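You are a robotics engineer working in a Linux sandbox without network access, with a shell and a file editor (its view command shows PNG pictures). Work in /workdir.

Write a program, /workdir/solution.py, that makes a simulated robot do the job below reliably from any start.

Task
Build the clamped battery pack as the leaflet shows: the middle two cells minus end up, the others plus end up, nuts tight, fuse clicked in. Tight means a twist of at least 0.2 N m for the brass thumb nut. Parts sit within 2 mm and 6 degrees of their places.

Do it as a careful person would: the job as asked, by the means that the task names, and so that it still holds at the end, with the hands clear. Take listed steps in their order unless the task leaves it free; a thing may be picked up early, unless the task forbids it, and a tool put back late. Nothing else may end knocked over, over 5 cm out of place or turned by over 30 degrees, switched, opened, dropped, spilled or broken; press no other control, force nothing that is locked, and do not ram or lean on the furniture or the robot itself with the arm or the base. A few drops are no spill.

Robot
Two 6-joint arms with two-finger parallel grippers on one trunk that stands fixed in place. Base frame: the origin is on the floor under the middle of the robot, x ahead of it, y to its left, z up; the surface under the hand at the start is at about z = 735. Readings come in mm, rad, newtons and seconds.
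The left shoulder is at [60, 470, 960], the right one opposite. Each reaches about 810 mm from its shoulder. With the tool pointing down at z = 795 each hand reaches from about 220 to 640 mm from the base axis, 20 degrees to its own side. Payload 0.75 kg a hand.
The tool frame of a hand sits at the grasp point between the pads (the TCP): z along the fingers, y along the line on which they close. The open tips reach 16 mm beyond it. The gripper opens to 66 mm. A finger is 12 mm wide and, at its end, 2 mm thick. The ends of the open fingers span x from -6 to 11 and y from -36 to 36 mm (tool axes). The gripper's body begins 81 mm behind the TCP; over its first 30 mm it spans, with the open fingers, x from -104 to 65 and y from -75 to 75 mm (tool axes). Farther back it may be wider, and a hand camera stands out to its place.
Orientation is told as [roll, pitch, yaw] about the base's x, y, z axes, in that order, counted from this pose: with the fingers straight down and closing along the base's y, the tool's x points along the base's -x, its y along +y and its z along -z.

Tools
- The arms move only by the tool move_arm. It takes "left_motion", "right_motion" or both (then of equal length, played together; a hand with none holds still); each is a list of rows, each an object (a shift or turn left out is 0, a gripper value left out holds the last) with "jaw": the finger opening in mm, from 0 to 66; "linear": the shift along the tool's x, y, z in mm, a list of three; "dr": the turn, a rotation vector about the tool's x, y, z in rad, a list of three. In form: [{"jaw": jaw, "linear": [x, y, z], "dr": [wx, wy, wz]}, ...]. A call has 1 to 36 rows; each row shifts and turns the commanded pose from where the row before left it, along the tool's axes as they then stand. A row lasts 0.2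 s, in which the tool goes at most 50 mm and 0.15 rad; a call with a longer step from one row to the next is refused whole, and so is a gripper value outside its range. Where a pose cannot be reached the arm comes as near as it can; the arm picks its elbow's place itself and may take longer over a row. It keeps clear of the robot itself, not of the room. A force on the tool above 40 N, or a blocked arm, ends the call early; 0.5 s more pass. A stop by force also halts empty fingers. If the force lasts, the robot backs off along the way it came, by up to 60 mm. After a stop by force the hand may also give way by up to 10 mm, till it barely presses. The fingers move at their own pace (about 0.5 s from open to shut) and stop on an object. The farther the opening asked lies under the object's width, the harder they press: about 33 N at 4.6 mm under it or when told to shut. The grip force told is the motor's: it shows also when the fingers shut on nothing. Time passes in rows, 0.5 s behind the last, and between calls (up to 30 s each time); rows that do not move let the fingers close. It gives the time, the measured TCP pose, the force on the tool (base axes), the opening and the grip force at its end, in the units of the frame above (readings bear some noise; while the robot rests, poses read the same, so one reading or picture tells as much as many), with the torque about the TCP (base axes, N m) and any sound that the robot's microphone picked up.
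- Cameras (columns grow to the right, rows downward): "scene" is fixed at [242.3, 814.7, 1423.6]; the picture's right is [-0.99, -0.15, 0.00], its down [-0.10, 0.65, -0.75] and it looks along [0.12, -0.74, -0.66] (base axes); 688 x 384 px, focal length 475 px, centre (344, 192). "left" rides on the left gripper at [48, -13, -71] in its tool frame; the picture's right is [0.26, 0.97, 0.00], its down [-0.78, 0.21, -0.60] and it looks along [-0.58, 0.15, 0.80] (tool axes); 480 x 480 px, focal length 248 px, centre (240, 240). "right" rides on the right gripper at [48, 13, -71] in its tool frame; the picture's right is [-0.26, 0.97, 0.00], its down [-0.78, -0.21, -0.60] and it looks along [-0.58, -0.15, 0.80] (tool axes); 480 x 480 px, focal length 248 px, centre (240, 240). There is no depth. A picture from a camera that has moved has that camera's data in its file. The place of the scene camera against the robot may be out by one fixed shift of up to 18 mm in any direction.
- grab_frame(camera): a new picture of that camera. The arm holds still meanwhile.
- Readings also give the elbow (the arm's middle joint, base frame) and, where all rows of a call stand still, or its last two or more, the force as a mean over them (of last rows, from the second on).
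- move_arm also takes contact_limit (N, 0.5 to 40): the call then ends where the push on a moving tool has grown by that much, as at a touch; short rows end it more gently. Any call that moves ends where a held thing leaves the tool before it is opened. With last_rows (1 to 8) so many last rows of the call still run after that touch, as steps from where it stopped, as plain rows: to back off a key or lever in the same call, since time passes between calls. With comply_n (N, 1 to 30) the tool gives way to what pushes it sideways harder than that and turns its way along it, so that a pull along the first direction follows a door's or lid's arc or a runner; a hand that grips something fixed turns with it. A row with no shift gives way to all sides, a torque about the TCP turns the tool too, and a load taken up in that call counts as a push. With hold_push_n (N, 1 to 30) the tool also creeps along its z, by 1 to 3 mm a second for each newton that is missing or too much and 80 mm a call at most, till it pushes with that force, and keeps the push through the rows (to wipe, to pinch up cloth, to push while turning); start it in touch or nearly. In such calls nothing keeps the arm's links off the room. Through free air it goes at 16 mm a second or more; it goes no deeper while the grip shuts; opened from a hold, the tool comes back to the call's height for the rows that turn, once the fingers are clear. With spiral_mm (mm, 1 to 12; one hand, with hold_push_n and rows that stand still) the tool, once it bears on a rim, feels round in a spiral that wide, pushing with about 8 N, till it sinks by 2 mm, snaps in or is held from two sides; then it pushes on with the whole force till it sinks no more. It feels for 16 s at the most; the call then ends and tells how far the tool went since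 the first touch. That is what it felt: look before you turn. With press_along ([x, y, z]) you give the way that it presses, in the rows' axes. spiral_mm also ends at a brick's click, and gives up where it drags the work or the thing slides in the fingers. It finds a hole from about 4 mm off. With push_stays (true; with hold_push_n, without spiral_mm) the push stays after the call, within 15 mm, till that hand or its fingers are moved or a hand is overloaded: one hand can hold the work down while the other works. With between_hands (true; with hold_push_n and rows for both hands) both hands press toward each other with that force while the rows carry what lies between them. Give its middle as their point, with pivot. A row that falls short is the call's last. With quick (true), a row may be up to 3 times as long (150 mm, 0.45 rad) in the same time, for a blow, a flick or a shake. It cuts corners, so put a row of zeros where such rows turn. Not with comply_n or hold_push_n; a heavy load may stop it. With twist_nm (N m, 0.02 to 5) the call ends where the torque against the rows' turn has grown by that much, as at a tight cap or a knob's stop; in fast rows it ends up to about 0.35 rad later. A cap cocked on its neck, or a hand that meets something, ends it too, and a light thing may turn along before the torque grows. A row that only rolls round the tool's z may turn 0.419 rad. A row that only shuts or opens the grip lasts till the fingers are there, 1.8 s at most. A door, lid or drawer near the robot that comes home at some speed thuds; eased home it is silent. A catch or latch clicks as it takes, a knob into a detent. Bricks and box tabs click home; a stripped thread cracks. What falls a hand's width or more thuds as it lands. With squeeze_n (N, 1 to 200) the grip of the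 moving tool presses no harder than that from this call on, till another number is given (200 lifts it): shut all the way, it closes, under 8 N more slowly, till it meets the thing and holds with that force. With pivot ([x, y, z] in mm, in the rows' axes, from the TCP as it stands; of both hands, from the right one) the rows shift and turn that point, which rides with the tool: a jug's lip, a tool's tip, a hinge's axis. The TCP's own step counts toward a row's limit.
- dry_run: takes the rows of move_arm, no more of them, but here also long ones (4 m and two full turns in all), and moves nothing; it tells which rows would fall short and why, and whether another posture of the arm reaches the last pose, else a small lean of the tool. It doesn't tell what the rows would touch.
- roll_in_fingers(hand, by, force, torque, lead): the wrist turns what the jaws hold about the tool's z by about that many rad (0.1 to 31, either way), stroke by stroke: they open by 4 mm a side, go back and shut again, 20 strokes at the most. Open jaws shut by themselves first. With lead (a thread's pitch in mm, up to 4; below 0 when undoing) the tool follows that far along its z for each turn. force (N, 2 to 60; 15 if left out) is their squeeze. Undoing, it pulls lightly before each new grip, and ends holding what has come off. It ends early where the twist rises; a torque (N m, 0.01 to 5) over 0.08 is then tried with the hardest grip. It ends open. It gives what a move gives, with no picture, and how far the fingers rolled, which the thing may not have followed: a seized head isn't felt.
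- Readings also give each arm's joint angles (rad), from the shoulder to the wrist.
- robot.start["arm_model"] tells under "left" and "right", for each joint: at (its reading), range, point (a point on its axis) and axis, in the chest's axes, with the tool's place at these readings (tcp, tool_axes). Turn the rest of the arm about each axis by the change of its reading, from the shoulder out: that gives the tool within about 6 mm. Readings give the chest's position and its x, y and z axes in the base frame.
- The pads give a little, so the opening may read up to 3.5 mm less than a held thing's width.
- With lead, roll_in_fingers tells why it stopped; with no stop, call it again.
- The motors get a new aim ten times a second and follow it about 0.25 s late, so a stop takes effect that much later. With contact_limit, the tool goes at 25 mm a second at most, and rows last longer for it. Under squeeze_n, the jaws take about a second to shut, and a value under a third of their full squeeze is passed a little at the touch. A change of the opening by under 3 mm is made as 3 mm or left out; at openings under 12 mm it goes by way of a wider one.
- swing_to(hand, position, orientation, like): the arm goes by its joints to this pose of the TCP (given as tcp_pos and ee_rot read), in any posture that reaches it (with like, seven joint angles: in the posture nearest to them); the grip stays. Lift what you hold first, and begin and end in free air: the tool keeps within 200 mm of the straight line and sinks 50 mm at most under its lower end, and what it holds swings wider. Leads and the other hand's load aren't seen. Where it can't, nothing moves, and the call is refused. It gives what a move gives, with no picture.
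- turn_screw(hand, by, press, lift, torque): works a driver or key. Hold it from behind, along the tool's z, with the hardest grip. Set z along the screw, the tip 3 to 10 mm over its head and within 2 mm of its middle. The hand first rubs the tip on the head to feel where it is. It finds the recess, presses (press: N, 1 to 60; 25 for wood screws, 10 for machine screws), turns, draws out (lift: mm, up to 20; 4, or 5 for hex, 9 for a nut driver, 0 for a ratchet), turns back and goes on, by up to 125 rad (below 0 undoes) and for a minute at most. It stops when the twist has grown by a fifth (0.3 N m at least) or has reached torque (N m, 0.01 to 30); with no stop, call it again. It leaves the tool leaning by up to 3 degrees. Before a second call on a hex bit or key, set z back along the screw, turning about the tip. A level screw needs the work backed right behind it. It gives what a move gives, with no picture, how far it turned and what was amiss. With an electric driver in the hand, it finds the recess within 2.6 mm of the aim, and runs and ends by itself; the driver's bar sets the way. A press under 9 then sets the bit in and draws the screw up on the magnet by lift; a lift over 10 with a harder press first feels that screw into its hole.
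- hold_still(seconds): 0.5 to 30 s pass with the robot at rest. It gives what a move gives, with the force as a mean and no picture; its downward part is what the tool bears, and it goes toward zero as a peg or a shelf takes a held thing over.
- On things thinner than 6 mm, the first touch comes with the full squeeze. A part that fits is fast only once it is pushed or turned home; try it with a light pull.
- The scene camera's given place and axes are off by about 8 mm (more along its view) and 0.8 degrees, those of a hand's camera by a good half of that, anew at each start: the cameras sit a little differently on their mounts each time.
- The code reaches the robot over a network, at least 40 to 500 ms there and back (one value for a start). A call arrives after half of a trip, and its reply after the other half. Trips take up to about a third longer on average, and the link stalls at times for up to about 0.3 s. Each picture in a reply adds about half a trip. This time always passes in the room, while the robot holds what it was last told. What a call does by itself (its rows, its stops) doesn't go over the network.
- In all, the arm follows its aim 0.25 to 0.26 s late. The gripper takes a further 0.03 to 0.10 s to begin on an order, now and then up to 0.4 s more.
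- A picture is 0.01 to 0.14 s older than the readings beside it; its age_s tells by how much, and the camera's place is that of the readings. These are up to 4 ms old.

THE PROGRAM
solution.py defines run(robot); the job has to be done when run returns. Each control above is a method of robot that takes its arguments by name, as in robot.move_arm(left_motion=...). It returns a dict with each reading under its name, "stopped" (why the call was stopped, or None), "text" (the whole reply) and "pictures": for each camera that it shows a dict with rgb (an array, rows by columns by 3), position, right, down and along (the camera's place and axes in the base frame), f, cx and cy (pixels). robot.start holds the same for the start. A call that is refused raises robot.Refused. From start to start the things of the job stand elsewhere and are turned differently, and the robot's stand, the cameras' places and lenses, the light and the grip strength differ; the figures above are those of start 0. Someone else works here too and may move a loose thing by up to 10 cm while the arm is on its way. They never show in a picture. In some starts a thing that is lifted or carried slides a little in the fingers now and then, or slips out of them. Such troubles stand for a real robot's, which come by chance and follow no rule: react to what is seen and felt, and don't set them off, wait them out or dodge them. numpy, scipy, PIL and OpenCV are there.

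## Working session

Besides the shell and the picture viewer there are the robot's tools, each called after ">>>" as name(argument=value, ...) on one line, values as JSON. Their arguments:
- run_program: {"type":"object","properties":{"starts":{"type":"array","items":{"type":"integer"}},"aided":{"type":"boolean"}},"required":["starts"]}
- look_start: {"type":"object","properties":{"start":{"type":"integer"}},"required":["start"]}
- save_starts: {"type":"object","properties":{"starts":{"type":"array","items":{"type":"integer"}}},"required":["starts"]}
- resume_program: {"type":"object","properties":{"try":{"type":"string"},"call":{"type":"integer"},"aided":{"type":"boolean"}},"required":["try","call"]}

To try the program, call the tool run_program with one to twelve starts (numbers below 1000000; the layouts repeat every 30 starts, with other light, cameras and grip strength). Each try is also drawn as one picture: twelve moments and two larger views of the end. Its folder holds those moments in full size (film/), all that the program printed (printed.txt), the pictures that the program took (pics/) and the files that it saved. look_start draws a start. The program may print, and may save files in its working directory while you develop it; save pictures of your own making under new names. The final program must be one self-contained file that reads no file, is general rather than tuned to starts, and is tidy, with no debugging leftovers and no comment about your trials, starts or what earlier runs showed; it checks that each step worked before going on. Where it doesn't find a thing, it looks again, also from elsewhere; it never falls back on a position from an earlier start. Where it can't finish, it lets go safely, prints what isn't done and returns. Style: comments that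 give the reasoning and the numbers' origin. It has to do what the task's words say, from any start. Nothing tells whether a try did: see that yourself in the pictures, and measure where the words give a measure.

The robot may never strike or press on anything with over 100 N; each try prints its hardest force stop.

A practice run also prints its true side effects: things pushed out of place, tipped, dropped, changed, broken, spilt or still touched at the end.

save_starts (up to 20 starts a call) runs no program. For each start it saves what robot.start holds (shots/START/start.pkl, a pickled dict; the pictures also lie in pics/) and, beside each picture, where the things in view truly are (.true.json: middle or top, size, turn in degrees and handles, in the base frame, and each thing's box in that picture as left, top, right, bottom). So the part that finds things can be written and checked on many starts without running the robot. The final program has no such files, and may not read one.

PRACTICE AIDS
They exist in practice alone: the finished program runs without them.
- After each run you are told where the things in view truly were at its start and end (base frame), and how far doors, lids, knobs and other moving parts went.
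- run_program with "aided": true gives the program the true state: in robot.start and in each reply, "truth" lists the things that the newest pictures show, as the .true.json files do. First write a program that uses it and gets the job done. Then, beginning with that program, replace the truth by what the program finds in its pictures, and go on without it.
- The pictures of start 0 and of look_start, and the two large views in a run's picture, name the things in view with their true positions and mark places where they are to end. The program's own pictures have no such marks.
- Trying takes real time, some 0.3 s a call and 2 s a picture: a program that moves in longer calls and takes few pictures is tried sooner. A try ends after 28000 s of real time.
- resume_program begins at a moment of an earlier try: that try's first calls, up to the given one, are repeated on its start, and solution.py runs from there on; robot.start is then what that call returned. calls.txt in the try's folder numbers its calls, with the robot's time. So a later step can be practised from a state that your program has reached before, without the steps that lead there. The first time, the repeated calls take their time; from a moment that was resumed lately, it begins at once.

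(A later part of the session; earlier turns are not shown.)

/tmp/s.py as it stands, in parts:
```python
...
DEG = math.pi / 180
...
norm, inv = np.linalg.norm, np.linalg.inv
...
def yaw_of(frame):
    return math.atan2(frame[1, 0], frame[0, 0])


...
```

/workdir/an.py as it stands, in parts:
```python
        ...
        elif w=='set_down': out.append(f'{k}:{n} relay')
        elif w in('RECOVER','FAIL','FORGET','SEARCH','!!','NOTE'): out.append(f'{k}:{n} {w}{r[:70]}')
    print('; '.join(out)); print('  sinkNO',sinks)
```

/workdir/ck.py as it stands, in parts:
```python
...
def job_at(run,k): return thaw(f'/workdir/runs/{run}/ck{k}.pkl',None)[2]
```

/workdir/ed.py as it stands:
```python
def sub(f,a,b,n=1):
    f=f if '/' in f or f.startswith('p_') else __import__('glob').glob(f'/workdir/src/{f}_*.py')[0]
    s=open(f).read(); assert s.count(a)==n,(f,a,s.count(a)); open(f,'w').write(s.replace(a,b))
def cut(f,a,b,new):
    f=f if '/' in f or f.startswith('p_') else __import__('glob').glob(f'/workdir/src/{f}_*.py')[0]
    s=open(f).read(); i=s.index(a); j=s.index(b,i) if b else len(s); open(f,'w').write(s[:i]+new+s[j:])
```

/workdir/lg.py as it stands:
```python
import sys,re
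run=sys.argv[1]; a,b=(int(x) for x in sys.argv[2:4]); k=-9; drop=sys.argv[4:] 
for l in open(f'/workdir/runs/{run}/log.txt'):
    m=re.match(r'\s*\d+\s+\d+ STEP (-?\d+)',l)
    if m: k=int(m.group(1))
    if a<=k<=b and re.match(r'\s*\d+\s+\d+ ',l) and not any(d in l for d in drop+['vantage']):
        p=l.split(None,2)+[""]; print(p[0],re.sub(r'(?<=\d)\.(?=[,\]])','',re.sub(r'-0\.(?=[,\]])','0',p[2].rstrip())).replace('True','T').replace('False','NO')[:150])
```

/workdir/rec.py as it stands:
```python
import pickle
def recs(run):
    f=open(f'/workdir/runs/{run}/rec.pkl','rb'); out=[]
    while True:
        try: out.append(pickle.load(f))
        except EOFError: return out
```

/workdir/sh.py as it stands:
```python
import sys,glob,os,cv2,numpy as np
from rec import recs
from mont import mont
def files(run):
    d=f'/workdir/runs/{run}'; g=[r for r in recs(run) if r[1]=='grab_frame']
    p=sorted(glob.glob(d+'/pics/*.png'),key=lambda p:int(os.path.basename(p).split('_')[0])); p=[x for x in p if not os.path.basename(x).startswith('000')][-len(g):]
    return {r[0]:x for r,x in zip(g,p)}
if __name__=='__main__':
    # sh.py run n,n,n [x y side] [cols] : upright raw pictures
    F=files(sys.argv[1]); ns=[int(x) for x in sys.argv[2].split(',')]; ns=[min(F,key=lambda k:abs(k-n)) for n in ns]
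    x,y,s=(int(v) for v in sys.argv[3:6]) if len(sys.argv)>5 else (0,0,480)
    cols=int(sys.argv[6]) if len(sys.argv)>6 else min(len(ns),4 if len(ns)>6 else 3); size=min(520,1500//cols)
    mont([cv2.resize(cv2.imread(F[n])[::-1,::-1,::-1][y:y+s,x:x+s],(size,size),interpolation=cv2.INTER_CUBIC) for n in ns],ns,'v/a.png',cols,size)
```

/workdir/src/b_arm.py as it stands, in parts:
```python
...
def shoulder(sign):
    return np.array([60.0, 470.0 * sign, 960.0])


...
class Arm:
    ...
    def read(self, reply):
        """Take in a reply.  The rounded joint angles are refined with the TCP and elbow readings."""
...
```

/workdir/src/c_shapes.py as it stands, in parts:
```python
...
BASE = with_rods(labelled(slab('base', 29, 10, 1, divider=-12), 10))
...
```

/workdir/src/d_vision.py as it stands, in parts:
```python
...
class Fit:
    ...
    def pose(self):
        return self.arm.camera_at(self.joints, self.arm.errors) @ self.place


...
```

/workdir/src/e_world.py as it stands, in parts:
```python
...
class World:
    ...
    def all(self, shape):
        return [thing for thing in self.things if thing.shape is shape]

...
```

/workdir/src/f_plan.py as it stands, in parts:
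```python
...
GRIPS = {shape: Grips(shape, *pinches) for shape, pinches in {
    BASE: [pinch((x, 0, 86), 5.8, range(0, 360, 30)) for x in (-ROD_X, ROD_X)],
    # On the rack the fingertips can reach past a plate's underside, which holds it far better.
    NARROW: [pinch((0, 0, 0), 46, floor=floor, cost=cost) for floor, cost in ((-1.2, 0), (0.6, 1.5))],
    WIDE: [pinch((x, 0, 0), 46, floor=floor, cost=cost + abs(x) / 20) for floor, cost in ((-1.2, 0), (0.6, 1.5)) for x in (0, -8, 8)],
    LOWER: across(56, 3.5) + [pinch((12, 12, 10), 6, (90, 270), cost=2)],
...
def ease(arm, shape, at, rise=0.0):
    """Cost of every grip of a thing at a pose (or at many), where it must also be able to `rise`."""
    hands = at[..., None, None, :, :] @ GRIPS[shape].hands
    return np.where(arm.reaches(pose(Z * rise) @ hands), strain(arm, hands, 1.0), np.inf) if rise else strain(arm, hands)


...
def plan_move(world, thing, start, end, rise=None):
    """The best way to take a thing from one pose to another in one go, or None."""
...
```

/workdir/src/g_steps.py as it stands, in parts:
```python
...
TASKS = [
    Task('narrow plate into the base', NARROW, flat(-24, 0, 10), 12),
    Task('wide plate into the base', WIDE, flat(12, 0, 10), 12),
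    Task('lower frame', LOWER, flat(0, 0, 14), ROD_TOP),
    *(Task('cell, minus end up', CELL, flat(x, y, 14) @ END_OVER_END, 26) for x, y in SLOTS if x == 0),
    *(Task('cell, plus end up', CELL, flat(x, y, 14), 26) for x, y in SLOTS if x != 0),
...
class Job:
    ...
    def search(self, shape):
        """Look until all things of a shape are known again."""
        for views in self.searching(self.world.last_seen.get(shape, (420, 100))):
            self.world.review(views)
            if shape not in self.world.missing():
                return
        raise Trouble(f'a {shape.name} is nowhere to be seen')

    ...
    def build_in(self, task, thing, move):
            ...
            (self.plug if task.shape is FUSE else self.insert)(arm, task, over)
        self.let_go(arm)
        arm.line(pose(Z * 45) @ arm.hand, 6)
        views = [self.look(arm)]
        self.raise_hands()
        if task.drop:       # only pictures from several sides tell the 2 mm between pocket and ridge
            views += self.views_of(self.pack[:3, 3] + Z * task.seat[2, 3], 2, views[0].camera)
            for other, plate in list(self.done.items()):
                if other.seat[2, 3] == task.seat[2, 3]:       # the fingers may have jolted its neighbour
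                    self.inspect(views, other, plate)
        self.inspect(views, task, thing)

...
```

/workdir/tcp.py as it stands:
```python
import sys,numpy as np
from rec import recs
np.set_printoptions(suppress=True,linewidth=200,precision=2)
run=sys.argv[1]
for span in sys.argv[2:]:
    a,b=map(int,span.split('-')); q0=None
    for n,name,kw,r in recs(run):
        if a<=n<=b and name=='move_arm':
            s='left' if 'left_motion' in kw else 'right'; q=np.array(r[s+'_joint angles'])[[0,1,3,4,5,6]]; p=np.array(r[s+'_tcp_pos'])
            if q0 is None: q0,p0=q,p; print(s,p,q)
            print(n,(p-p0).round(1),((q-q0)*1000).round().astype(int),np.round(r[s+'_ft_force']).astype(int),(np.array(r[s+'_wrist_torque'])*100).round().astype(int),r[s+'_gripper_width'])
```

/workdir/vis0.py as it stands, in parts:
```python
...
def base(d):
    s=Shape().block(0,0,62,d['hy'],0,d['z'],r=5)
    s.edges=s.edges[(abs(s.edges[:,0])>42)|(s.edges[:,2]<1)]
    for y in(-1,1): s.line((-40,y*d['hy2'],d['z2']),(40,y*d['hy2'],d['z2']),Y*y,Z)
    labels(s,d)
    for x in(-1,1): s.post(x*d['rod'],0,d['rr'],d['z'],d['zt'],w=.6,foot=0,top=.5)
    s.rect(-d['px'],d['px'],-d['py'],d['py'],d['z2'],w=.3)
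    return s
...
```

>>> run_program(starts=[14,15,16,17,18,19], aided=true)

```text
start 14: the program ran to its end; ended at 96 s after 62 calls; force stops 0; side effects: none; picture: runs/033_start14/film.png
truly, at the start (base frame, mm): pack base middle [531.0, -2.0, 786.0], turned -103.0 degrees; narrow copper plate middle [338.0, 310.0, 749.0], turned -102.0 degrees; wide copper plate middle [327.0, 262.0, 749.0], turned -102.0 degrees; wide copper plate middle [313.0, 195.0, 749.0], turned -102.0 degrees; narrow copper plate middle [301.0, 142.0, 749.0], turned -102.0 degrees; lower cell frame middle [617.0, 260.0, 741.0], turned 94.0 degrees; pack cell middle [315.0, -128.0, 771.0], turned -93.0 degrees; pack cell middle [355.0, -172.0, 771.0], turned -93.0 degrees; pack cell middle [311.0, -212.0, 771.0], turned -93.0 degrees; pack cell middle [357.0, -130.0, 771.0], turned -93.0 degrees; pack cell middle [313.0, -170.0, 771.0], turned -93.0 degrees; pack cell middle [353.0, -214.0, 771.0], turned -93.0 degrees; spacer sleeve middle [423.0, 187.0, 758.0], turned 30.0 degrees; spacer sleeve middle [592.0, -243.0, 758.0], turned -100.0 degrees; upper cell frame middle [533.0, 189.0, 740.0], turned -82.0 degrees; terminal plate middle [383.0, 13.0, 744.0], turned 37.0 degrees
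truly, at the end (base frame, mm): pack base middle [531.0, -2.0, 786.0], turned -103.0 degrees; narrow copper plate middle [338.0, 310.0, 749.0], turned -102.0 degrees; wide copper plate middle [327.0, 262.0, 749.0], turned -102.0 degrees; wide copper plate middle [313.0, 195.0, 749.0], turned -102.0 degrees; narrow copper plate middle [301.0, 142.0, 749.0], turned -102.0 degrees; lower cell frame middle [617.0, 260.0, 741.0], turned 94.0 degrees; pack cell middle [315.0, -128.0, 771.0], turned -93.0 degrees; pack cell middle [355.0, -172.0, 771.0], turned -93.0 degrees; pack cell middle [311.0, -212.0, 771.0], turned -93.0 degrees; pack cell middle [357.0, -130.0, 771.0], turned -93.0 degrees; pack cell middle [313.0, -170.0, 771.0], turned -93.0 degrees; pack cell middle [353.0, -214.0, 771.0], turned -93.0 degrees; spacer sleeve middle [423.0, 187.0, 758.0], turned 30.0 degrees; spacer sleeve middle [592.0, -243.0, 758.0], turned -100.0 degrees; upper cell frame middle [533.0, 189.0, 740.0], turned -82.0 degrees; terminal plate middle [383.0, 13.0, 744.0], turned 37.0 degrees
62 FAIL 0 Trouble('no hand can take the narrow plate')
calls 62 cpu 108 ['441968'] 4080364

start 15: the program ran to its end; ended at 1190 s after 548 calls; force stops 0; side effects: none; picture: runs/033_start15/film.png
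truly, at the start (base frame, mm): pack base middle [462.0, 100.0, 786.0], turned -179.0 degrees; narrow copper plate middle [294.0, 395.0, 749.0], turned -83.0 degrees; wide copper plate middle [300.0, 346.0, 749.0], turned -83.0 degrees; wide copper plate middle [308.0, 278.0, 749.0], turned -83.0 degrees; narrow copper plate middle [314.0, 225.0, 749.0], turned -83.0 degrees; lower cell frame middle [284.0, 83.0, 741.0], turned 90.0 degrees; pack cell middle [360.0, -25.0, 771.0], turned -102.0 degrees; pack cell middle [393.0, -75.0, 771.0], turned -102.0 degrees; pack cell middle [343.0, -107.0, 771.0], turned -102.0 degrees; pack cell middle [401.0, -34.0, 771.0], turned -102.0 degrees; pack cell middle [351.0, -66.0, 771.0], turned -102.0 degrees; pack cell middle [384.0, -116.0, 771.0], turned -102.0 degrees; spacer sleeve middle [282.0, -87.0, 758.0], turned -180.0 degrees; spacer sleeve middle [371.0, 213.0, 758.0], turned 161.0 degrees; upper cell frame middle [465.0, 305.0, 740.0], turned -127.0 degrees; terminal plate middle [580.0, 137.0, 744.0], turned -102.0 degrees
truly, at the end (base frame, mm): pack base middle [394.0, 91.0, 786.0], turned -113.0 degrees; wide copper plate middle [399.0, 102.0, 816.0], turned -113.0 degrees; narrow copper plate middle [313.0, 225.0, 749.0], turned -83.0 degrees; lower cell frame middle [394.0, 91.0, 755.0], turned -113.0 degrees; pack cell middle [392.0, 117.0, 781.0], turned -130.0 degrees; pack cell middle [375.0, 73.0, 781.0], turned 57.0 degrees; pack cell middle [383.0, 96.0, 781.0], turned -102.0 degrees; pack cell middle [397.0, 64.0, 781.0], turned 169.0 degrees; upper cell frame middle [394.0, 91.0, 811.0], turned -113.0 degrees; terminal plate middle [580.0, 137.0, 744.0], turned -102.0 degrees; yellow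 fuse middle [613.0, -143.0, 756.0], turned -106.0 degrees; copper penlight middle [535.0, -290.0, 745.0], turned -87.0 degrees; fuse stand middle [613.0, -143.0, 742.0], turned -106.0 degrees; swab tube middle [365.0, 475.0, 773.0], turned -90.0 degrees; lens spray middle [365.0, 540.0, 779.0], turned -90.0 degrees; colour filter middle [297.0, 510.0, 751.0], turned -90.0 degrees
336  NOT SEATED cell, plus end up
475  NOT SEATED cell, minus end up
475  NOT SEATED cell, minus end up
485  NOT SEATED cell, minus end up
485  SEARCH cell
548 FAIL 12 Trouble('a cell is nowhere to be seen')
calls 548 cpu 199 ['717772'] 4080364

start 16: the program ran to its end; ended at 1175 s after 549 calls; force stops 0; side effects: none; picture: runs/033_start16/film.png
truly, at the start (base frame, mm): pack base middle [402.0, 87.0, 786.0], turned -162.0 degrees; narrow copper plate middle [339.0, 389.0, 749.0], turned -88.0 degrees; wide copper plate middle [340.0, 339.0, 749.0], turned -88.0 degrees; wide copper plate middle [342.0, 271.0, 749.0], turned -88.0 degrees; narrow copper plate middle [344.0, 217.0, 749.0], turned -88.0 degrees; lower cell frame middle [429.0, 259.0, 741.0], turned -87.0 degrees; pack cell middle [338.0, -69.0, 771.0], turned -95.0 degrees; pack cell middle [376.0, -115.0, 771.0], turned -95.0 degrees; pack cell middle [330.0, -153.0, 771.0], turned -95.0 degrees; pack cell middle [379.0, -73.0, 771.0], turned -95.0 degrees; pack cell middle [334.0, -111.0, 771.0], turned -95.0 degrees; pack cell middle [372.0, -156.0, 771.0], turned -95.0 degrees; spacer sleeve middle [297.0, -10.0, 758.0], turned 126.0 degrees; spacer sleeve middle [485.0, -95.0, 758.0], turned 84.0 degrees; upper cell frame middle [545.0, 297.0, 740.0], turned -104.0 degrees;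 terminal plate middle [557.0, 95.0, 744.0], turned -97.0 degrees
truly, at the end (base frame, mm): pack base middle [335.0, 44.0, 786.0], turned -23.0 degrees; narrow copper plate middle [339.0, 389.0, 749.0], turned -88.0 degrees; wide copper plate middle [323.0, 49.0, 816.0], turned -23.0 degrees; lower cell frame middle [335.0, 44.0, 755.0], turned -22.0 degrees; pack cell middle [352.0, 24.0, 781.0], turned -6.0 degrees; pack cell middle [340.0, 55.0, 781.0], turned -120.0 degrees; pack cell middle [317.0, 64.0, 781.0], turned -96.0 degrees; pack cell middle [362.0, 47.0, 781.0], turned -66.0 degrees; spacer sleeve middle [289.0, 62.0, 784.0], turned 35.0 degrees; spacer sleeve middle [381.0, 25.0, 784.0], turned -85.0 degrees; upper cell frame middle [335.0, 44.0, 811.0], turned -22.0 degrees; terminal plate middle [557.0, 95.0, 744.0], turned -97.0 degrees; brass thumb nut middle [502.0, -21.0, 742.0], turned -63.0 degrees; blue shipping box inner wall middle [301.0, -505.0, 736.0], turned to -0.0 degrees (shut 90.0, open 0.0); blue shipping box wall top middle [328.0, -505.0, 736.0], turned to -0.0 degrees (shut 90.0, open 0.0); plate rest middle [341.0, 299.0, 741.0], turned 2.0 degrees
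truly, parts that move: blue shipping box inner wall turns from 90 (shut) to 0 (open) degrees: -0 at the start, -0 to -0 on the way, -0 at the end; blue shipping box wall top turns from 90 (shut) to 0 (open) degrees: -0 at the start, -0 to -0 on the way, -0 at the end
62  SEARCH cell
471  NOT SEATED cell, minus end up
471  NOT SEATED cell, minus end up
481  NOT SEATED cell, minus end up
481  SEARCH cell
549 FAIL 12 Trouble('a cell is nowhere to be seen')
calls 549 cpu 190 ['447876'] 4080364

start 17: the program ran to its end; ended at 1296 s after 587 calls; force stops 0; side effects: none; picture: runs/033_start17/film.png
truly, at the start (base frame, mm): pack base middle [445.0, 100.0, 786.0], turned -90.0 degrees; narrow copper plate middle [302.0, 332.0, 749.0], turned -94.0 degrees; wide copper plate middle [299.0, 282.0, 749.0], turned -94.0 degrees; wide copper plate middle [293.0, 214.0, 749.0], turned -94.0 degrees; narrow copper plate middle [289.0, 160.0, 749.0], turned -94.0 degrees; lower cell frame middle [412.0, 343.0, 741.0], turned -98.0 degrees; pack cell middle [327.0, 30.0, 771.0], turned -101.0 degrees; pack cell middle [360.0, -19.0, 771.0], turned -101.0 degrees; pack cell middle [311.0, -53.0, 771.0], turned -101.0 degrees; pack cell middle [368.0, 22.0, 771.0], turned -101.0 degrees; pack cell middle [319.0, -12.0, 771.0], turned -101.0 degrees; pack cell middle [352.0, -61.0, 771.0], turned -101.0 degrees; spacer sleeve middle [314.0, 105.0, 758.0], turned -3.0 degrees; spacer sleeve middle [368.0, 180.0, 758.0], turned 156.0 degrees; upper cell frame middle [536.0, 290.0, 740.0], turned -64.0 degrees; terminal plate middle [554.0, 136.0, 744.0], turned 100.0 degrees
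truly, at the end (base frame, mm): pack base middle [444.0, 101.0, 786.0], turned -91.0 degrees; narrow copper plate middle [302.0, 332.0, 749.0], turned -94.0 degrees; wide copper plate middle [444.0, 114.0, 816.0], turned -90.0 degrees; lower cell frame middle [443.0, 102.0, 755.0], turned -91.0 degrees; pack cell middle [432.0, 125.0, 781.0], turned -114.0 degrees; pack cell middle [455.0, 78.0, 781.0], turned 106.0 degrees; pack cell middle [431.0, 101.0, 781.0], turned -146.0 degrees; pack cell middle [431.0, 78.0, 781.0], turned -138.0 degrees; spacer sleeve middle [444.0, 150.0, 784.0], turned 163.0 degrees; upper cell frame middle [443.0, 102.0, 811.0], turned -90.0 degrees; terminal plate middle [554.0, 136.0, 744.0], turned 100.0 degrees; brass thumb nut middle [631.0, 74.0, 742.0], turned -122.0 degrees; brass thumb nut middle [508.0, -63.0, 742.0], turned 119.0 degrees; yellow fuse middle [611.0, -52.0, 739.0], turned -25.0 degrees; swab tube middle [365.0, 475.0, 773.0], turned -90.0 degrees; lens spray middle [365.0, 540.0, 779.0], turned -90.0 degrees
279  RECOVER the left arm stopped in row 11 (left hand): the held thing left the tool; the commanded po
Trouble: the left arm stopped in row 11 (left hand): the held thing left the tool; the commanded pose is now the measured one.
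295  NOT SEATED cell, plus end up
295  SEARCH cell
370  SEARCH sleeve
516  NOT SEATED cell, minus end up
516  NOT SEATED cell, minus end up
526  NOT SEATED cell, minus end up
526  SEARCH cell
587 FAIL 12 Trouble('a cell is nowhere to be seen')
calls 587 cpu 231 ['720600'] 4080364

start 18: the program ran to its end; ended at 1178 s after 537 calls; force stops 0; side effects: none; picture: runs/033_start18/film.png
truly, at the start (base frame, mm): pack base middle [331.0, 78.0, 786.0], turned -16.0 degrees; narrow copper plate middle [283.0, 391.0, 749.0], turned -76.0 degrees; wide copper plate middle [295.0, 342.0, 749.0], turned -76.0 degrees; wide copper plate middle [311.0, 276.0, 749.0], turned -76.0 degrees; narrow copper plate middle [324.0, 224.0, 749.0], turned -76.0 degrees; lower cell frame middle [588.0, 251.0, 741.0], turned 94.0 degrees; pack cell middle [319.0, -62.0, 771.0], turned -94.0 degrees; pack cell middle [358.0, -107.0, 771.0], turned -94.0 degrees; pack cell middle [313.0, -146.0, 771.0], turned -94.0 degrees; pack cell middle [361.0, -65.0, 771.0], turned -94.0 degrees; pack cell middle [316.0, -104.0, 771.0], turned -94.0 degrees; pack cell middle [355.0, -149.0, 771.0], turned -94.0 degrees; spacer sleeve middle [263.0, 0.0, 758.0], turned 101.0 degrees; spacer sleeve middle [360.0, 155.0, 758.0], turned 32.0 degrees; upper cell frame middle [476.0, 280.0, 740.0], turned -119.0 degrees; terminal plate middle [497.0, 101.0, 744.0], turned 146.0 degrees
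truly, at the end (base frame, mm): pack base middle [331.0, 77.0, 786.0], turned -16.0 degrees; narrow copper plate middle [283.0, 391.0, 749.0], turned -76.0 degrees; wide copper plate middle [320.0, 80.0, 816.0], turned -15.0 degrees; lower cell frame middle [331.0, 76.0, 755.0], turned -16.0 degrees; pack cell middle [305.0, 71.0, 781.0], turned -49.0 degrees; pack cell middle [351.0, 58.0, 781.0], turned 163.0 degrees; pack cell middle [328.0, 65.0, 781.0], turned -91.0 degrees; pack cell middle [358.0, 81.0, 781.0], turned -171.0 degrees; spacer sleeve middle [284.0, 90.0, 784.0], turned -31.0 degrees; spacer sleeve middle [379.0, 63.0, 784.0], turned 60.0 degrees; upper cell frame middle [331.0, 76.0, 811.0], turned -16.0 degrees; terminal plate middle [497.0, 101.0, 744.0], turned 146.0 degrees; brass thumb nut middle [553.0, -21.0, 742.0], turned -102.0 degrees; brass thumb nut middle [566.0, -130.0, 742.0], turned 54.0 degrees; yellow fuse middle [453.0, -108.0, 756.0], turned -104.0 degrees; fuse stand middle [453.0, -108.0, 742.0], turned -104.0 degrees
328  NOT SEATED cell, plus end up
461  NOT SEATED cell, minus end up
461  NOT SEATED cell, minus end up
471  NOT SEATED cell, minus end up
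471  SEARCH cell
537 FAIL 12 Trouble('a cell is nowhere to be seen')
calls 537 cpu 178 ['716928'] 4080364

start 19: the program ran to its end; ended at 1461 s after 656 calls; force stops 0; side effects: none; picture: runs/033_start19/film.png
truly, at the start (base frame, mm): pack base middle [481.0, -109.0, 786.0], turned 86.0 degrees; narrow copper plate middle [331.0, 284.0, 749.0], turned -87.0 degrees; wide copper plate middle [333.0, 234.0, 749.0], turned -87.0 degrees; wide copper plate middle [336.0, 166.0, 749.0], turned -87.0 degrees; narrow copper plate middle [339.0, 112.0, 749.0], turned -87.0 degrees; lower cell frame middle [356.0, -8.0, 741.0], turned 49.0 degrees; pack cell middle [326.0, -163.0, 771.0], turned -97.0 degrees; pack cell middle [363.0, -209.0, 771.0], turned -97.0 degrees; pack cell middle [316.0, -246.0, 771.0], turned -97.0 degrees; pack cell middle [368.0, -168.0, 771.0], turned -97.0 degrees; pack cell middle [321.0, -204.0, 771.0], turned -97.0 degrees; pack cell middle [358.0, -251.0, 771.0], turned -97.0 degrees; spacer sleeve middle [551.0, 186.0, 758.0], turned -53.0 degrees; spacer sleeve middle [420.0, -100.0, 758.0], turned 21.0 degrees; upper cell frame middle [449.0, 255.0, 740.0], turned -126.0 degrees; terminal plate middle [599.0, 51.0, 744.0], turned -3.0 degrees
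truly, at the end (base frame, mm): pack base middle [459.0, 99.0, 786.0], turned -133.0 degrees; wide copper plate middle [467.0, 108.0, 816.0], turned 47.0 degrees; narrow copper plate middle [339.0, 112.0, 749.0], turned -87.0 degrees; lower cell frame middle [459.0, 99.0, 755.0], turned -133.0 degrees; pack cell middle [434.0, 90.0, 781.0], turned 42.0 degrees; pack cell middle [452.0, 73.0, 781.0], turned -27.0 degrees; spacer sleeve middle [424.0, 62.0, 784.0], turned 26.0 degrees; upper cell frame middle [459.0, 99.0, 811.0], turned -133.0 degrees; terminal plate middle [599.0, 51.0, 744.0], turned -3.0 degrees; brass thumb nut middle [560.0, -37.0, 742.0], turned -95.0 degrees; cell block middle [342.0, -206.0, 746.0], turned -97.0 degrees; lens spray middle [365.0, 440.0, 779.0], turned -90.0 degrees; dust blower middle [365.0, 510.0, 779.0], turned -90.0 degrees; fuse stand middle [505.0, -255.0, 742.0], turned -90.0 degrees; grease pot middle [297.0, 480.0, 753.0], turned -90.0 degrees; swab tube middle [365.0, 375.0, 773.0], turned -90.0 degrees
197  NOT SEATED wide plate into the base
588  NOT SEATED cell, minus end up
588  NOT SEATED cell, minus end up
598  NOT SEATED cell, minus end up
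598  SEARCH cell
656 FAIL 12 Trouble('a cell is nowhere to be seen')
calls 656 cpu 226 ['709096'] 4080364
```

```bash
cd /workdir && export OMP_NUM_THREADS=1 OPENBLAS_NUM_THREADS=1 && python3 - <<'EOF'
from ed import *
sub('g',"if other.seat[2, 3] == task.seat[2, 3]: ","if other.drop and other.seat[2, 3] == task.seat[2, 3]: ")
s=open('an.py').read()
s=s.replace("elif w=='seated' and (v is None or np.abs(v).max()>2.2 or float(re.search(r':([\\d.]+)/',r).group(1))<.7): out.append(f'{k}:{n} seated{r}')","elif w=='offset' and (v is None or np.abs(v).max()>2.2 or 'plate' in r and 'term' not in r and np.abs(v).max()>.7): out.append(f'{k}:{n} offset{r}')")
s=s.replace("('RECOVER',","('NOT','RECOVER',")
open('an.py','w').write(s)
EOF
python3 an.py 033; grep -h "offset.*\(narrow\|wide\)" runs/033*/log.txt | cut -c1-110
```

```text
== 033_start14
0:62 FAIL 0 Trouble('no hand can take the narrow plate')
  sinkNO {}
== 033_start15
-1:70 relay; 1:158 offset wide plate wide:1.00/0.54 [0.4,0.3,0.8] [-0.5,-0.5,-0.1]; 7:295 held T cell:0.81/0.68 [0.7,-0.2,-1.9,0.1,-2.4,-0.1]; 8:336 offset cell cell:0.96/1.00 [0.3,0.9,6.9] [-0.5,0.6,0]; 8:336 FORGET cell [399.3,65.1,780.8]; 8:336 NOT SEATED cell, plus end up; 12:475 offset cell cell:None None None; 12:475 FORGET cell [385.9,97,781.6]; 12:475 NOT SEATED cell, minus end up; 12:475 offset cell cell:None None None; 12:475 FORGET cell [407.9,87.8,781.5]; 12:475 NOT SEATED cell, minus end up; 12:485 offset cell cell:None None None; 12:485 FORGET cell [385.7,96.7,781.2]; 12:485 NOT SEATED cell, minus end up; 12:485 SEARCH cell; 12:548 FAIL 12 Trouble('a cell is nowhere to be seen')
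  sinkNO {11: 1}
== 033_start16
-2:62 SEARCH cell; -1:98 relay; 0:126 held T narr:0.95/0.74 [0.5,-0,-0.4,-0.1,-5.2,0.3]; 0:128 held T narr:0.96/0.73 [-0.1,0,-0.2,0,4.6,-0.1]; 1:157 held T wide:0.94/1.00 [-0.7,0,4.6,-0.3,1.2,0.1]; 1:166 held T wide:0.95/1.00 [0.5,-0,-0.6,0.1,-4,0.2]; 5:263 held T cell:0.86/0.67 [-0.3,-0,-1.6,0.1,-1.1,-0]; 7:309 held T cell:0.91/0.69 [1.7,-0,0.4,-0.2,3.2,0]; 7:311 held T cell:0.84/0.91 [-0.1,0.2,-1.8,0.1,-3.1,0]; 7:325 offset cell cell:0.94/0.79 [0,-0.1,2.6] [0.4,0.1,0]; 8:331 held T cell:0.81/0.68 [0.8,0.4,-3,0.2,-2.4,0]; 11:425 held T uppe:0.91/0.98 [-0.1,-0,6.3,-0.1,-0.2,0]; 12:471 offset cell cell:None None None; 12:471 FORGET cell [332,33.4,782.4]; 12:471 NOT SEATED cell, minus end up; 12:471 offset cell cell:None None None; 12:471 FORGET cell [341.1,55.7,782.4]; 12:471 NOT SEATED cell, minus end up; 12:481 offset cell cell:None None None; 12:481 FORGET cell [332.3,34.3,782.6]; 12:481 NOT SEATED cell, minus end up; 12:481 SEARCH cell; 12:549 FAIL 12 Trouble('a cell is nowhere to be seen')
  sinkNO {}
== 033_start17
7:277 held T cell:0.85/0.92 [0.1,-0.1,8.6,0.6,2.5,-0]; 7:279 !! move_arm stopped in row 11 (left hand): the held thing left the tool;; 7:279 RECOVER the left arm stopped in row 11 (left hand): the held thing left the t; 7:279 FORGET cell [395.1,61.3,883.2]; 7:295 offset cell cell:0.35/0.80 None None; 7:295 FORGET cell [431.6,77.4,781.7]; 7:295 NOT SEATED cell, plus end up; 7:295 SEARCH cell; 7:301 FORGET sleeve [313.1,105.8,758]; 8:334 relay; 9:370 FORGET sleeve [367.2,180.1,758]; 9:370 picked NO slee:0.60/0.52 [0,0,0]; 9:370 SEARCH sleeve; 10:416 relay; 12:516 offset cell cell:None None None; 12:516 FORGET cell [430.5,101.7,781.2]; 12:516 NOT SEATED cell, minus end up; 12:516 offset cell cell:None None None; 12:516 FORGET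 cell [454.4,101.6,781.3]; 12:516 NOT SEATED cell, minus end up; 12:526 offset cell cell:None None None; 12:526 FORGET cell [430.1,102.4,780.9]; 12:526 NOT SEATED cell, minus end up; 12:526 SEARCH cell; 12:587 FAIL 12 Trouble('a cell is nowhere to be seen')
  sinkNO {10: 1}
== 033_start18
0:75 held T narr:0.98/1.00 [-0.1,0.1,2.9,-0.2,-0.5,0.4]; 1:125 held T wide:0.90/1.00 [-0.5,-0.2,5.5,0.1,1,0.3]; 5:238 held T cell:0.72/0.70 [0.8,-0.1,-2.7,0.1,1,-0]; 7:287 held T cell:0.76/0.67 [-0,-0,-2,-0.2,-2.7,0.1]; 8:328 offset cell cell:0.82/1.00 [-0.1,-0.6,5.3] [-0.1,0.5,-0]; 8:328 FORGET cell [363.1,79.8,781.1]; 8:328 NOT SEATED cell, plus end up; 9:351 held T slee:0.82/0.84 [0,0,2.1,-0.1,0.2,-0]; 11:417 held T uppe:0.94/0.96 [-0,0,3.4,-0.1,0.1,0]; 12:441 held T wide:0.88/1.00 [0,-0.1,1.9,0,1.5,-0.1]; 12:461 offset cell cell:None None None; 12:461 FORGET cell [334,62.9,782]; 12:461 NOT SEATED cell, minus end up; 12:461 offset cell cell:None None None; 12:461 FORGET cell [340.6,86.1,782]; 12:461 NOT SEATED cell, minus end up; 12:471 offset cell cell:None None None; 12:471 FORGET cell [334.4,63.5,782.5]; 12:471 NOT SEATED cell, minus end up; 12:471 SEARCH cell; 12:537 FAIL 12 Trouble('a cell is nowhere to be seen')
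  sinkNO {10: 1}
== 033_start19
-1:71 relay; 1:197 offset wide plate wide:1.00/1.00 [1.5,0.4,2.1] [-1.5,-2.8,0.5]; 1:197 NOT SEATED wide plate into the base; 1:200 picked NO wide:0.98/0.82 [-1.5,-1,0]; 1:203 picked NO wide:0.97/0.75 [2.9,-0.5,0]; 1:225 held T wide:0.73/0.61 [0.3,0.3,-6.4,0.1,-27.1,-0.1]; 1:232 held T wide:0.90/0.42 [0.2,-0.2,10.4,-0.1,15.3,0.1]; 1:239 held T wide:0.94/0.66 [0.5,-0,-4,0.1,9.2,-0.2]; 2:268 FORGET lower frame [354.8,-7.1,741]; 2:268 picked NO lowe:0.28/0.82 [0,0,0]; 5:360 held T cell:0.83/0.74 [1.4,0.1,-1.6,-0.2,-1.6,0.1]; 8:436 held T cell:0.93/0.70 [0.5,-0.1,-1.7,-0.1,-1,-0]; 8:437 relay; 8:440 held T cell:0.92/0.92 [0.1,0.1,6.3,0.1,0.5,0]; 8:455 held T cell:0.87/1.00 [1,-0.2,-2.6,-0.2,-0.4,0]; 8:458 held T cell:0.98/1.00 [-0.5,0.2,1.8,0,0.3,-0]; 11:545 held T uppe:0.90/0.92 [-0,0,4.5,-0,-0.1,-0.1]; 12:588 offset cell cell:None None None; 12:588 FORGET cell [450.2,109.5,781.3]; 12:588 NOT SEATED cell, minus end up; 12:588 offset cell cell:None None None; 12:588 FORGET cell [467.6,93,781.4]; 12:588 NOT SEATED cell, minus end up; 12:598 offset cell cell:None None None; 12:598 FORGET cell [449.6,108.8,781]; 12:598 NOT SEATED cell, minus end up; 12:598 SEARCH cell; 12:656 FAIL 12 Trouble('a cell is nowhere to be seen')
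  sinkNO {}
 126    282   offset narrow plate narr:1.00/1.00 [-0.2,-0.7,0.5] [-0.1,-0.6,0.1]
 158    349   offset narrow plate narr:1.00/0.86 [-0.2,-0.2,-0.2] [-0.1,-0.4,0.7]
 158    349   offset wide plate wide:1.00/0.54 [0.4,0.3,0.8] [-0.5,-0.5,-0.1]
 475    971   offset wide plate wide:1.00/0.76 [-0.1,-0.1,-0.5] [0.5,-0.5,-0.6]
 145    356   offset narrow plate narr:1.00/0.53 [-0.4,0.1,0.6] [-0.8,0.8,0.1]
 177    417   offset narrow plate narr:1.00/0.86 [-0.5,0.4,-0.1] [0.7,-0.5,-0.2]
 177    417   offset wide plate wide:0.99/1.00 [0.2,-0.,0.6] [0.5,-0.2,-0.]
 471    940   offset wide plate wide:1.00/0.54 [-0.2,0.1,-0.6] [-0.2,-0.8,-0.3]
 102    230   offset narrow plate narr:1.00/0.86 [0.,-0.1,0.] [-0.2,1.2,0.2]
 138    307   offset narrow plate narr:1.00/0.86 [-0.1,-0.3,-0.1] [-0.6,0.3,0.]
 138    307   offset wide plate wide:1.00/0.54 [0.5,-0.2,0.6] [-0.7,-1.,0.1]
 516   1084   offset wide plate wide:1.00/0.76 [-0.4,0.1,-0.5] [0.6,-0.1,-0.1]
 113    243   offset narrow plate narr:1.00/0.53 [0.3,-0.5,-0.1] [-1.4,0.9,0.4]
 145    313   offset narrow plate narr:1.00/0.86 [-0.1,-0.5,-0.6] [0.4,-1.7,0.2]
 145    313   offset wide plate wide:0.93/1.00 [-0.2,0.6,0.6] [-0.,-0.4,-0.5]
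 461    934   offset wide plate wide:1.00/0.54 [-0.2,0.3,-0.7] [-0.2,-0.1,0.2]
 120    286   offset narrow plate narr:0.96/0.53 [-0.2,-0.1,-0.5] [-0.1,-0.6,0.]
 197    426   offset narrow plate narr:0.99/0.53 [-0.3,0.,0.2] [0.7,0.1,0.7]
 197    426   offset wide plate wide:1.00/1.00 [1.5,0.4,2.1] [-1.5,-2.8,0.5]
 263    581   offset narrow plate narr:0.96/0.53 [-0.2,-0.1,0.1] [1.1,-0.3,0.6]
 263    581   offset wide plate wide:0.98/0.76 [0.2,-0.3,0.3] [0.9,0.1,0.6]
 588   1252   offset wide plate wide:1.00/0.75 [0.,-0.2,-0.3] [0.1,1.,0.1]
```

```bash
cd /workdir && export OMP_NUM_THREADS=1 OPENBLAS_NUM_THREADS=1 && python3 lg.py 033_start19 1 1 | cut -c1-130; cat ck.py lay.py | head -30
```

```text
120 STEP 1 wide plate into the base
120 pick wide plate [334.6,167.3,749] left cost 3.14 w 46.00 lean 10 to [448.8,94.1,750.1]
125 land T 1 [0.5,-1.1,-0.2] F [1.6,-2,1.8]
126 grip 0.00 45.00
127 held T wide:0.99/1.00 [0.8,0.2,-0.5,-0.1,-0.3,0]
128 picked T wide:0.99/1.00 [0.5,0.3,0.5]
129 held T wide:0.99/1.00 [0,0,-0.2,0.3,-0.2,0]
132 held T wide:0.99/1.00 [0,-0.1,0.2,0,0.2,0.1]
132 pack T wide:0.99/1.00 base:0.90/0.80 [1.2,-1.3,0.9,0,-0.1,-0.1]
132 miss [126.6,2.9,111.1] [0,0.5,-0.1]
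135 held T wide:0.89/1.00 [0,0,-0.1,-0.1,0.1,0.1]
135 pack T wide:0.89/1.00 base:0.95/0.61 [-0.6,-0.2,0,0.1,0.2,-0.1]
135 miss [2.1,-0.5,31.2] [-0.2,-0.1,-0.3]
141 land NO 6 [1.2,0.2,0.4] F [-5.5,3,1.6]
142 held T wide:0.77/1.00 [0.1,0,-0.3,-0.1,0,-0.2]
142 pack T wide:0.77/1.00 base:0.95/0.65 [0.1,0.3,-0.5,-0.1,0,0.5]
142 miss [-1,0.4,6.2] [-0.3,0.2,-0.8]
148 land NO 6 [-0.2,1.1,-0.2] F [-0.1,0.1,5.7]
149 held T wide:0.95/1.00 [0,0,-0.1,0.3,-0.1,-0.1]
149 pack T wide:0.95/1.00 base:0.93/0.66 [-0.2,0.1,-0.4,-0.1,0,0]
149 miss [-0.4,-1.1,5.3] [0.1,0.3,-0.1]
152 land T 3 [0.4,0.3,0.7] F [1.3,0.7,1.3]
153 held T wide:0.86/1.00 [0.1,-0.1,0.1,0,0.9,0.1]
153 pack T wide:0.86/1.00 base:0.92/0.66 [0.2,-0.2,0.2,0,0,0]
153 miss [-0.6,0.3,5.5] [0.5,-0.4,0.3]
157 land T 4 [0.5,-0.2,0.3] F [-3.8,2.9,3.2]
158 held T wide:0.91/1.00 [0,0,0,0.1,-0.1,0.1]
158 pack T wide:0.91/1.00 base:0.95/0.66 [0.1,1,-0.1,0,0,0.5]
158 miss [-0.3,-0.7,5.4] [0.4,-0.3,-0.8]
160 land T 2 [0.4,-0.2,0.4] F [-9.2,8,4.6]
161 held T wide:0.98/1.00 [0,0,-0.2,0.3,-0.1,-0.1]
161 pack T wide:0.98/1.00 base:0.93/0.66 [0.1,-0.2,-0.2,-0.1,0,0]
161 miss [-0.2,0.7,5.7] [0.6,-0.2,-0.1]
165 land T 4 [-0.6,0.4,0.5] F [-10.3,10.1,6.4]
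166 held T wide:0.92/1.00 [0,0,0.2,-0.3,0.1,0.1]
166 pack T wide:0.92/1.00 base:0.94/0.66 [-0.2,0.4,0.2,0,0,0]
166 miss [0.3,-1.1,5.1] [0.1,-0.4,-0.3]
172 land NO 6 [1.6,-0.3,0.2] F [-9,8.7,4]
173 held T wide:0.77/1.00 [-0.1,0,-0.1,-0.1,-0.1,0]
173 pack T wide:0.77/1.00 base:0.92/0.65 [0,0.1,-0.2,0,0,0.1]
173 miss [-1,1.3,5.5] [0.2,-0.2,-0.2]
178 land T 5 [0.9,-0.5,0.4] F [-5.1,6.4,5.5]
179 held T wide:0.96/1.00 [0,0,0,0.1,0,-0.1]
179 pack T wide:0.96/1.00 base:0.94/0.65 [0.2,0,0,-0.1,0,-0.1]
179 miss [-0.4,0.9,5.4] [0.7,-0.3,0.2]
185 land T 6 [0.7,-0.4,0.7] F [-9.2,5.4,4.1]
186 held T wide:0.95/1.00 [0,0,-0.1,0.2,-0.1,0]
186 pack T wide:0.95/1.00 base:0.94/0.65 [0.1,0.1,0.1,0.1,0,0]
186 miss [-0.3,0.6,5.6] [0.7,-0.3,-0.3]
187 grip 66.00 66.00
197 pack T base:0.94/0.65 base:0.96/0.86 [-0.1,0.1,0.3,0.1,-0.1,0.2]
197 pack T narr:1.00/0.65 base:0.92/0.91 [-0.6,0.9,0.1,-0.1,0,-0.1]
197 pack T narr:0.99/1.09 base:0.84/0.93 [0.2,-0.3,0.1,0.1,0,0]
197 offset narrow plate narr:0.99/0.53 [-0.3,0,0.2] [0.7,0.1,0.7]
197 pack T narr:0.99/0.53 base:0.96/0.84 [0.4,-0.6,-0.2,-0.1,-0.1,0.1]
197 pack T wide:0.92/1.00 base:0.92/0.91 [-0.6,0.9,0.1,-0.1,0,-0.1]
197 pack T wide:1.00/1.00 base:0.84/0.93 [0.2,-0.3,0.1,0.1,0,0]
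197 offset wide plate wide:1.00/1.00 [1.5,0.4,2.1] [-1.5,-2.8,0.5]
197 NOT SEATED wide plate into the base
197 pick wide plate [448.3,91.5,749.4] left cost 5.26 w 46.00 lean 0 to [449.2,93,750.4]
200 picked NO wide:0.98/0.82 [-1.5,-1,0]
200 pick wide plate [446.7,90.6,749.4] left cost 25.26 w 46.00 lean 26 to [517,224,735]
203 picked NO wide:0.97/0.75 [2.9,-0.5,0]
203 pick wide plate [449.6,90.1,749.4] left cost 5.26 w 46.00 lean 0 to [449.2,93,750.4]
208 land T 2 [-0.4,0.4,-0.5] F [-7.6,7.6,4.7]
209 grip 0.00 45.00
210 held T wide:0.90/0.50 [0.8,0.3,0.2,-0.2,0.2,-0.2]
211 picked T wide:0.90/0.50 [-3.8,0.6,-0.1]
212 held T wide:1.00/0.79 [-2,-0.2,1.2,0,2.3,0.3]
215 held T wide:0.99/1.00 [-0.1,0,0.1,-0.1,0.1,0]
215 pack T wide:0.99/1.00 base:0.96/0.50 [0.4,0.3,0,0,0,0.2]
215 miss [-1.1,0.8,112.1] [0.2,2.7,-0.4]
218 held T wide:1.00/0.81 [0.1,0,-0.1,0,0,0]
218 pack T wide:1.00/0.81 base:0.93/0.69 [0.2,-0.2,0.3,0,0.1,-0.1]
218 miss [-0.6,-0.4,30.2] [0.7,2.6,-0.3]
224 land T 6 [-0.2,0.7,1.4] F [1.4,-1,1.1]
225 held T wide:0.73/0.61 [0.3,0.3,-6.4,0.1,-27.1,-0.1]
225 pack T wide:0.73/0.61 base:0.93/0.63 [0.3,-0.5,-0.4,0,0,0]
225 miss [0.6,-0.4,17.3] [0.5,-24.5,0.2]
231 land NO 6 [1.4,-0.9,6.2] F [-11.4,11.4,15.7]
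232 held T wide:0.90/0.42 [0.2,-0.2,10.4,-0.1,15.3,0.1]
232 pack T wide:0.90/0.42 base:0.87/0.70 [-0.2,1.3,-0.2,0.1,0.1,-0.3]
232 miss [-1.6,0.7,-1.6] [0.2,-9.2,0.4]
238 land NO 6 [-1.6,0.2,-1.1] F [2.5,-1.1,1.5]
239 held T wide:0.94/0.66 [0.5,0,-4,0.1,9.2,-0.2]
239 pack T wide:0.94/0.66 base:0.91/0.63 [0,-0.5,-0.1,-0.2,-0.1,-0.1]
239 miss [2.3,-0.8,6.4] [0.3,-0.3,0.2]
245 land NO 6 [1.2,0.5,-0.9] F [1.1,-1.1,2.1]
246 held T wide:0.73/0.66 [-0.2,-0.1,0,-0.1,0,0]
246 pack T wide:0.73/0.66 base:0.91/0.69 [0,0.2,0.6,0,0,-0.1]
246 miss [-1.4,0.4,3.5] [0.3,-0.2,-0.1]
250 land T 4 [0,-0.3,-0.3] F [-0.2,0.7,2]
251 held T wide:0.72/0.64 [0.2,0,0,0,-0.1,0]
251 pack T wide:0.72/0.64 base:0.92/0.69 [0,-0.1,-0.3,0,0,0]
251 miss [0.3,0.3,5.1] [0.5,-0.3,0.1]
252 grip 66.00 66.00
263 pack T base:0.90/0.86 base:0.93/0.86 [-0.2,0,-0.1,0,0,0.1]
263 pack T narr:1.00/0.65 base:0.91/0.93 [-0.9,1,0.2,-0.1,0,-0.1]
263 pack T narr:0.97/1.40 base:0.83/0.90 [0.8,0,-0.4,-0.1,0.1,0]
263 offset narrow plate narr:0.96/0.53 [-0.2,-0.1,0.1] [1.1,-0.3,0.6]
263 pack T base:0.91/0.85 base:0.93/0.85 [0.1,-1,0.2,0.1,-0.1,0.1]
263 pack T wide:1.00/0.81 base:0.91/0.93 [-0.9,1,0.2,-0.1,0,0]
263 pack T wide:1.00/0.75 base:0.83/0.90 [0.8,0,-0.4,-0.1,0.1,0]
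263 offset wide plate wide:0.98/0.76 [0.2,-0.3,0.3] [0.9,0.1,0.6]
"""load a checkpoint into the CURRENT source"""
from lib import *
exec(open('/workdir/p_dev.py').read().split('class Rec:')[0]); 
class Rec: pass
def job_at(run,k): return thaw(f'/workdir/runs/{run}/ck{k}.pkl',None)[2]
import json,pickle,numpy as np
ab={'pack base':'B','narrow copper plate':'n','wide copper plate':'w','lower cell frame':'L','pack cell':'c','spacer sleeve':'s','upper cell frame':'U','terminal plate':'T'}
def things(st):
    seen={}
    for c in('scene','left','right'):
        for t in json.load(open(f'shots/{st}/pics/000_{c}.true.json'))['things']:
            seen[(t['name'],tuple(t['centre']))]=t
    return list(seen.values())
if __name__=='__main__':
  for st in range(30):
    T=things(st); s=''
    for t in T:
        n=ab.get(t['name'],t['name']); c=t['centre']
        if n=='c' and c[2]>769: continue
        if n=='w': continue
        s+=f"{n}({c[0]:.0f},{c[1]:.0f}"+(f",{t['yaw']:.0f}" if n in 'BLUT' else '')+(f" t{t['tilt']}" if t['tilt'] else '')+(f" {t['size']} z{c[2]}" if len(n)>1 else '')+") "
    C=np.array([t['centre'] for t in T if t['name']=='pack cell' and t['centre'][2]>769])
    print(st,s,'C',len(C),C.mean(0)[:2].round())
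```

View /workdir/runs/033_start14/pics/000_scene.png

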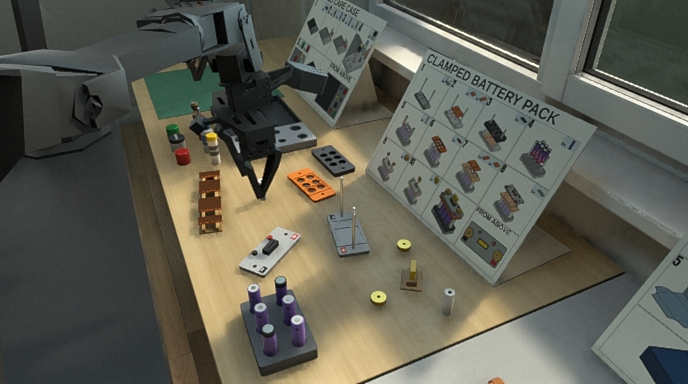

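```bash
cd /workdir && export OMP_NUM_THREADS=1 OPENBLAS_NUM_THREADS=1 && python3 tcp.py 033_start19 184-189; python3 sh.py 033_start19 127,186,189 && cat > m40.py <<'EOF'
from ck import *
job=job_at('033_start14',-1); W=job.world; base=W.all(BASE)[0]
spots=W.spots(base,pose(),18); print(len(spots))
stretch = sum(norm(spots[:, :2, 3] - shoulder(arm.sign)[:2], axis=1) ** 4 for arm in W.arms)
sp=np.vstack([base.pose[None], spots[np.argsort(stretch)[:400:2]]])
print(sp[1:40:4,:2,3], [round(yaw_of(s)/DEG) for s in sp[1:40:4]])
for task in TASKS:
    seats=sp@task.seat; builds = np.where(GRIPS[task.shape].builds, GRIPS[task.shape].costs, np.inf)
    onward = np.min([(ease(arm, task.shape, seats, task.rise).min(-1) + builds).min(-1) for arm in W.arms], 0)
    print(task.words,np.isfinite(onward).sum(),onward[0],onward.min())
print([plan_move(W,base,base.pose,s) is not None for s in sp[1:40:4]])
print([ease(a,BASE,base.pose).min() for a in W.arms])
cv2.imwrite('v/b.png',cv2.resize((W.bare*255).astype('u1')[::-1,::-1],None,fx=1.5,fy=1.5))
EOF
python3 m40.py
```

```text
left [456.9  94.  765.2] [0.69 0.93 1.09 0.22 1.13 1.38]
184 [0. 0. 0.] [0 0 0 0 0 0] [-1  1  4] [13 13 -5] 45.0
185 [-1.1  0.8  0.1] [ 0  0  0  0  7 -2] [-9  5  4] [15  2 -4] 45.0
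187 [-0.3  0.3  0.2] [ 0  1 -5  0  9  0] [-1  1  0] [ -5 -11   2] 66.0
188 [ 0.2 -0.7 47.3] [  0 -74 -28  -5 101  18] [-1  0 -6] [-14 -15   4] 66.0
0
[] []
narrow plate into the base 0 inf inf
wide plate into the base 1 3.8358838561021726 3.8358838561021726
lower frame 1 1.7544649800312246 1.7544649800312246
cell, minus end up 1 0.9463391894194656 0.9463391894194656
cell, minus end up 1 1.429606490480125 1.429606490480125
cell, plus end up 1 0.8775620827163367 0.8775620827163367
cell, plus end up 1 1.470877900110488 1.470877900110488
cell, plus end up 1 0.7215430900599603 0.7215430900599603
cell, plus end up 1 0.8568189260646398 0.8568189260646398
sleeve 1 0.8565576832405448 0.8565576832405448
sleeve 1 0.40934285027322526 0.40934285027322526
upper frame 1 1.733455634499674 1.733455634499674
wide plate into the upper frame 0 inf inf
narrow plate into the upper frame 1 3.4358096041257675 3.4358096041257675
terminal plate 1 1.74317453514908 1.74317453514908
nut 0 inf inf
nut 0 inf inf
fuse 1 1.7887595214670144 1.7887595214670144
[]
[np.float64(0.45547053860639075), np.float64(0.24377635132167544)]
```

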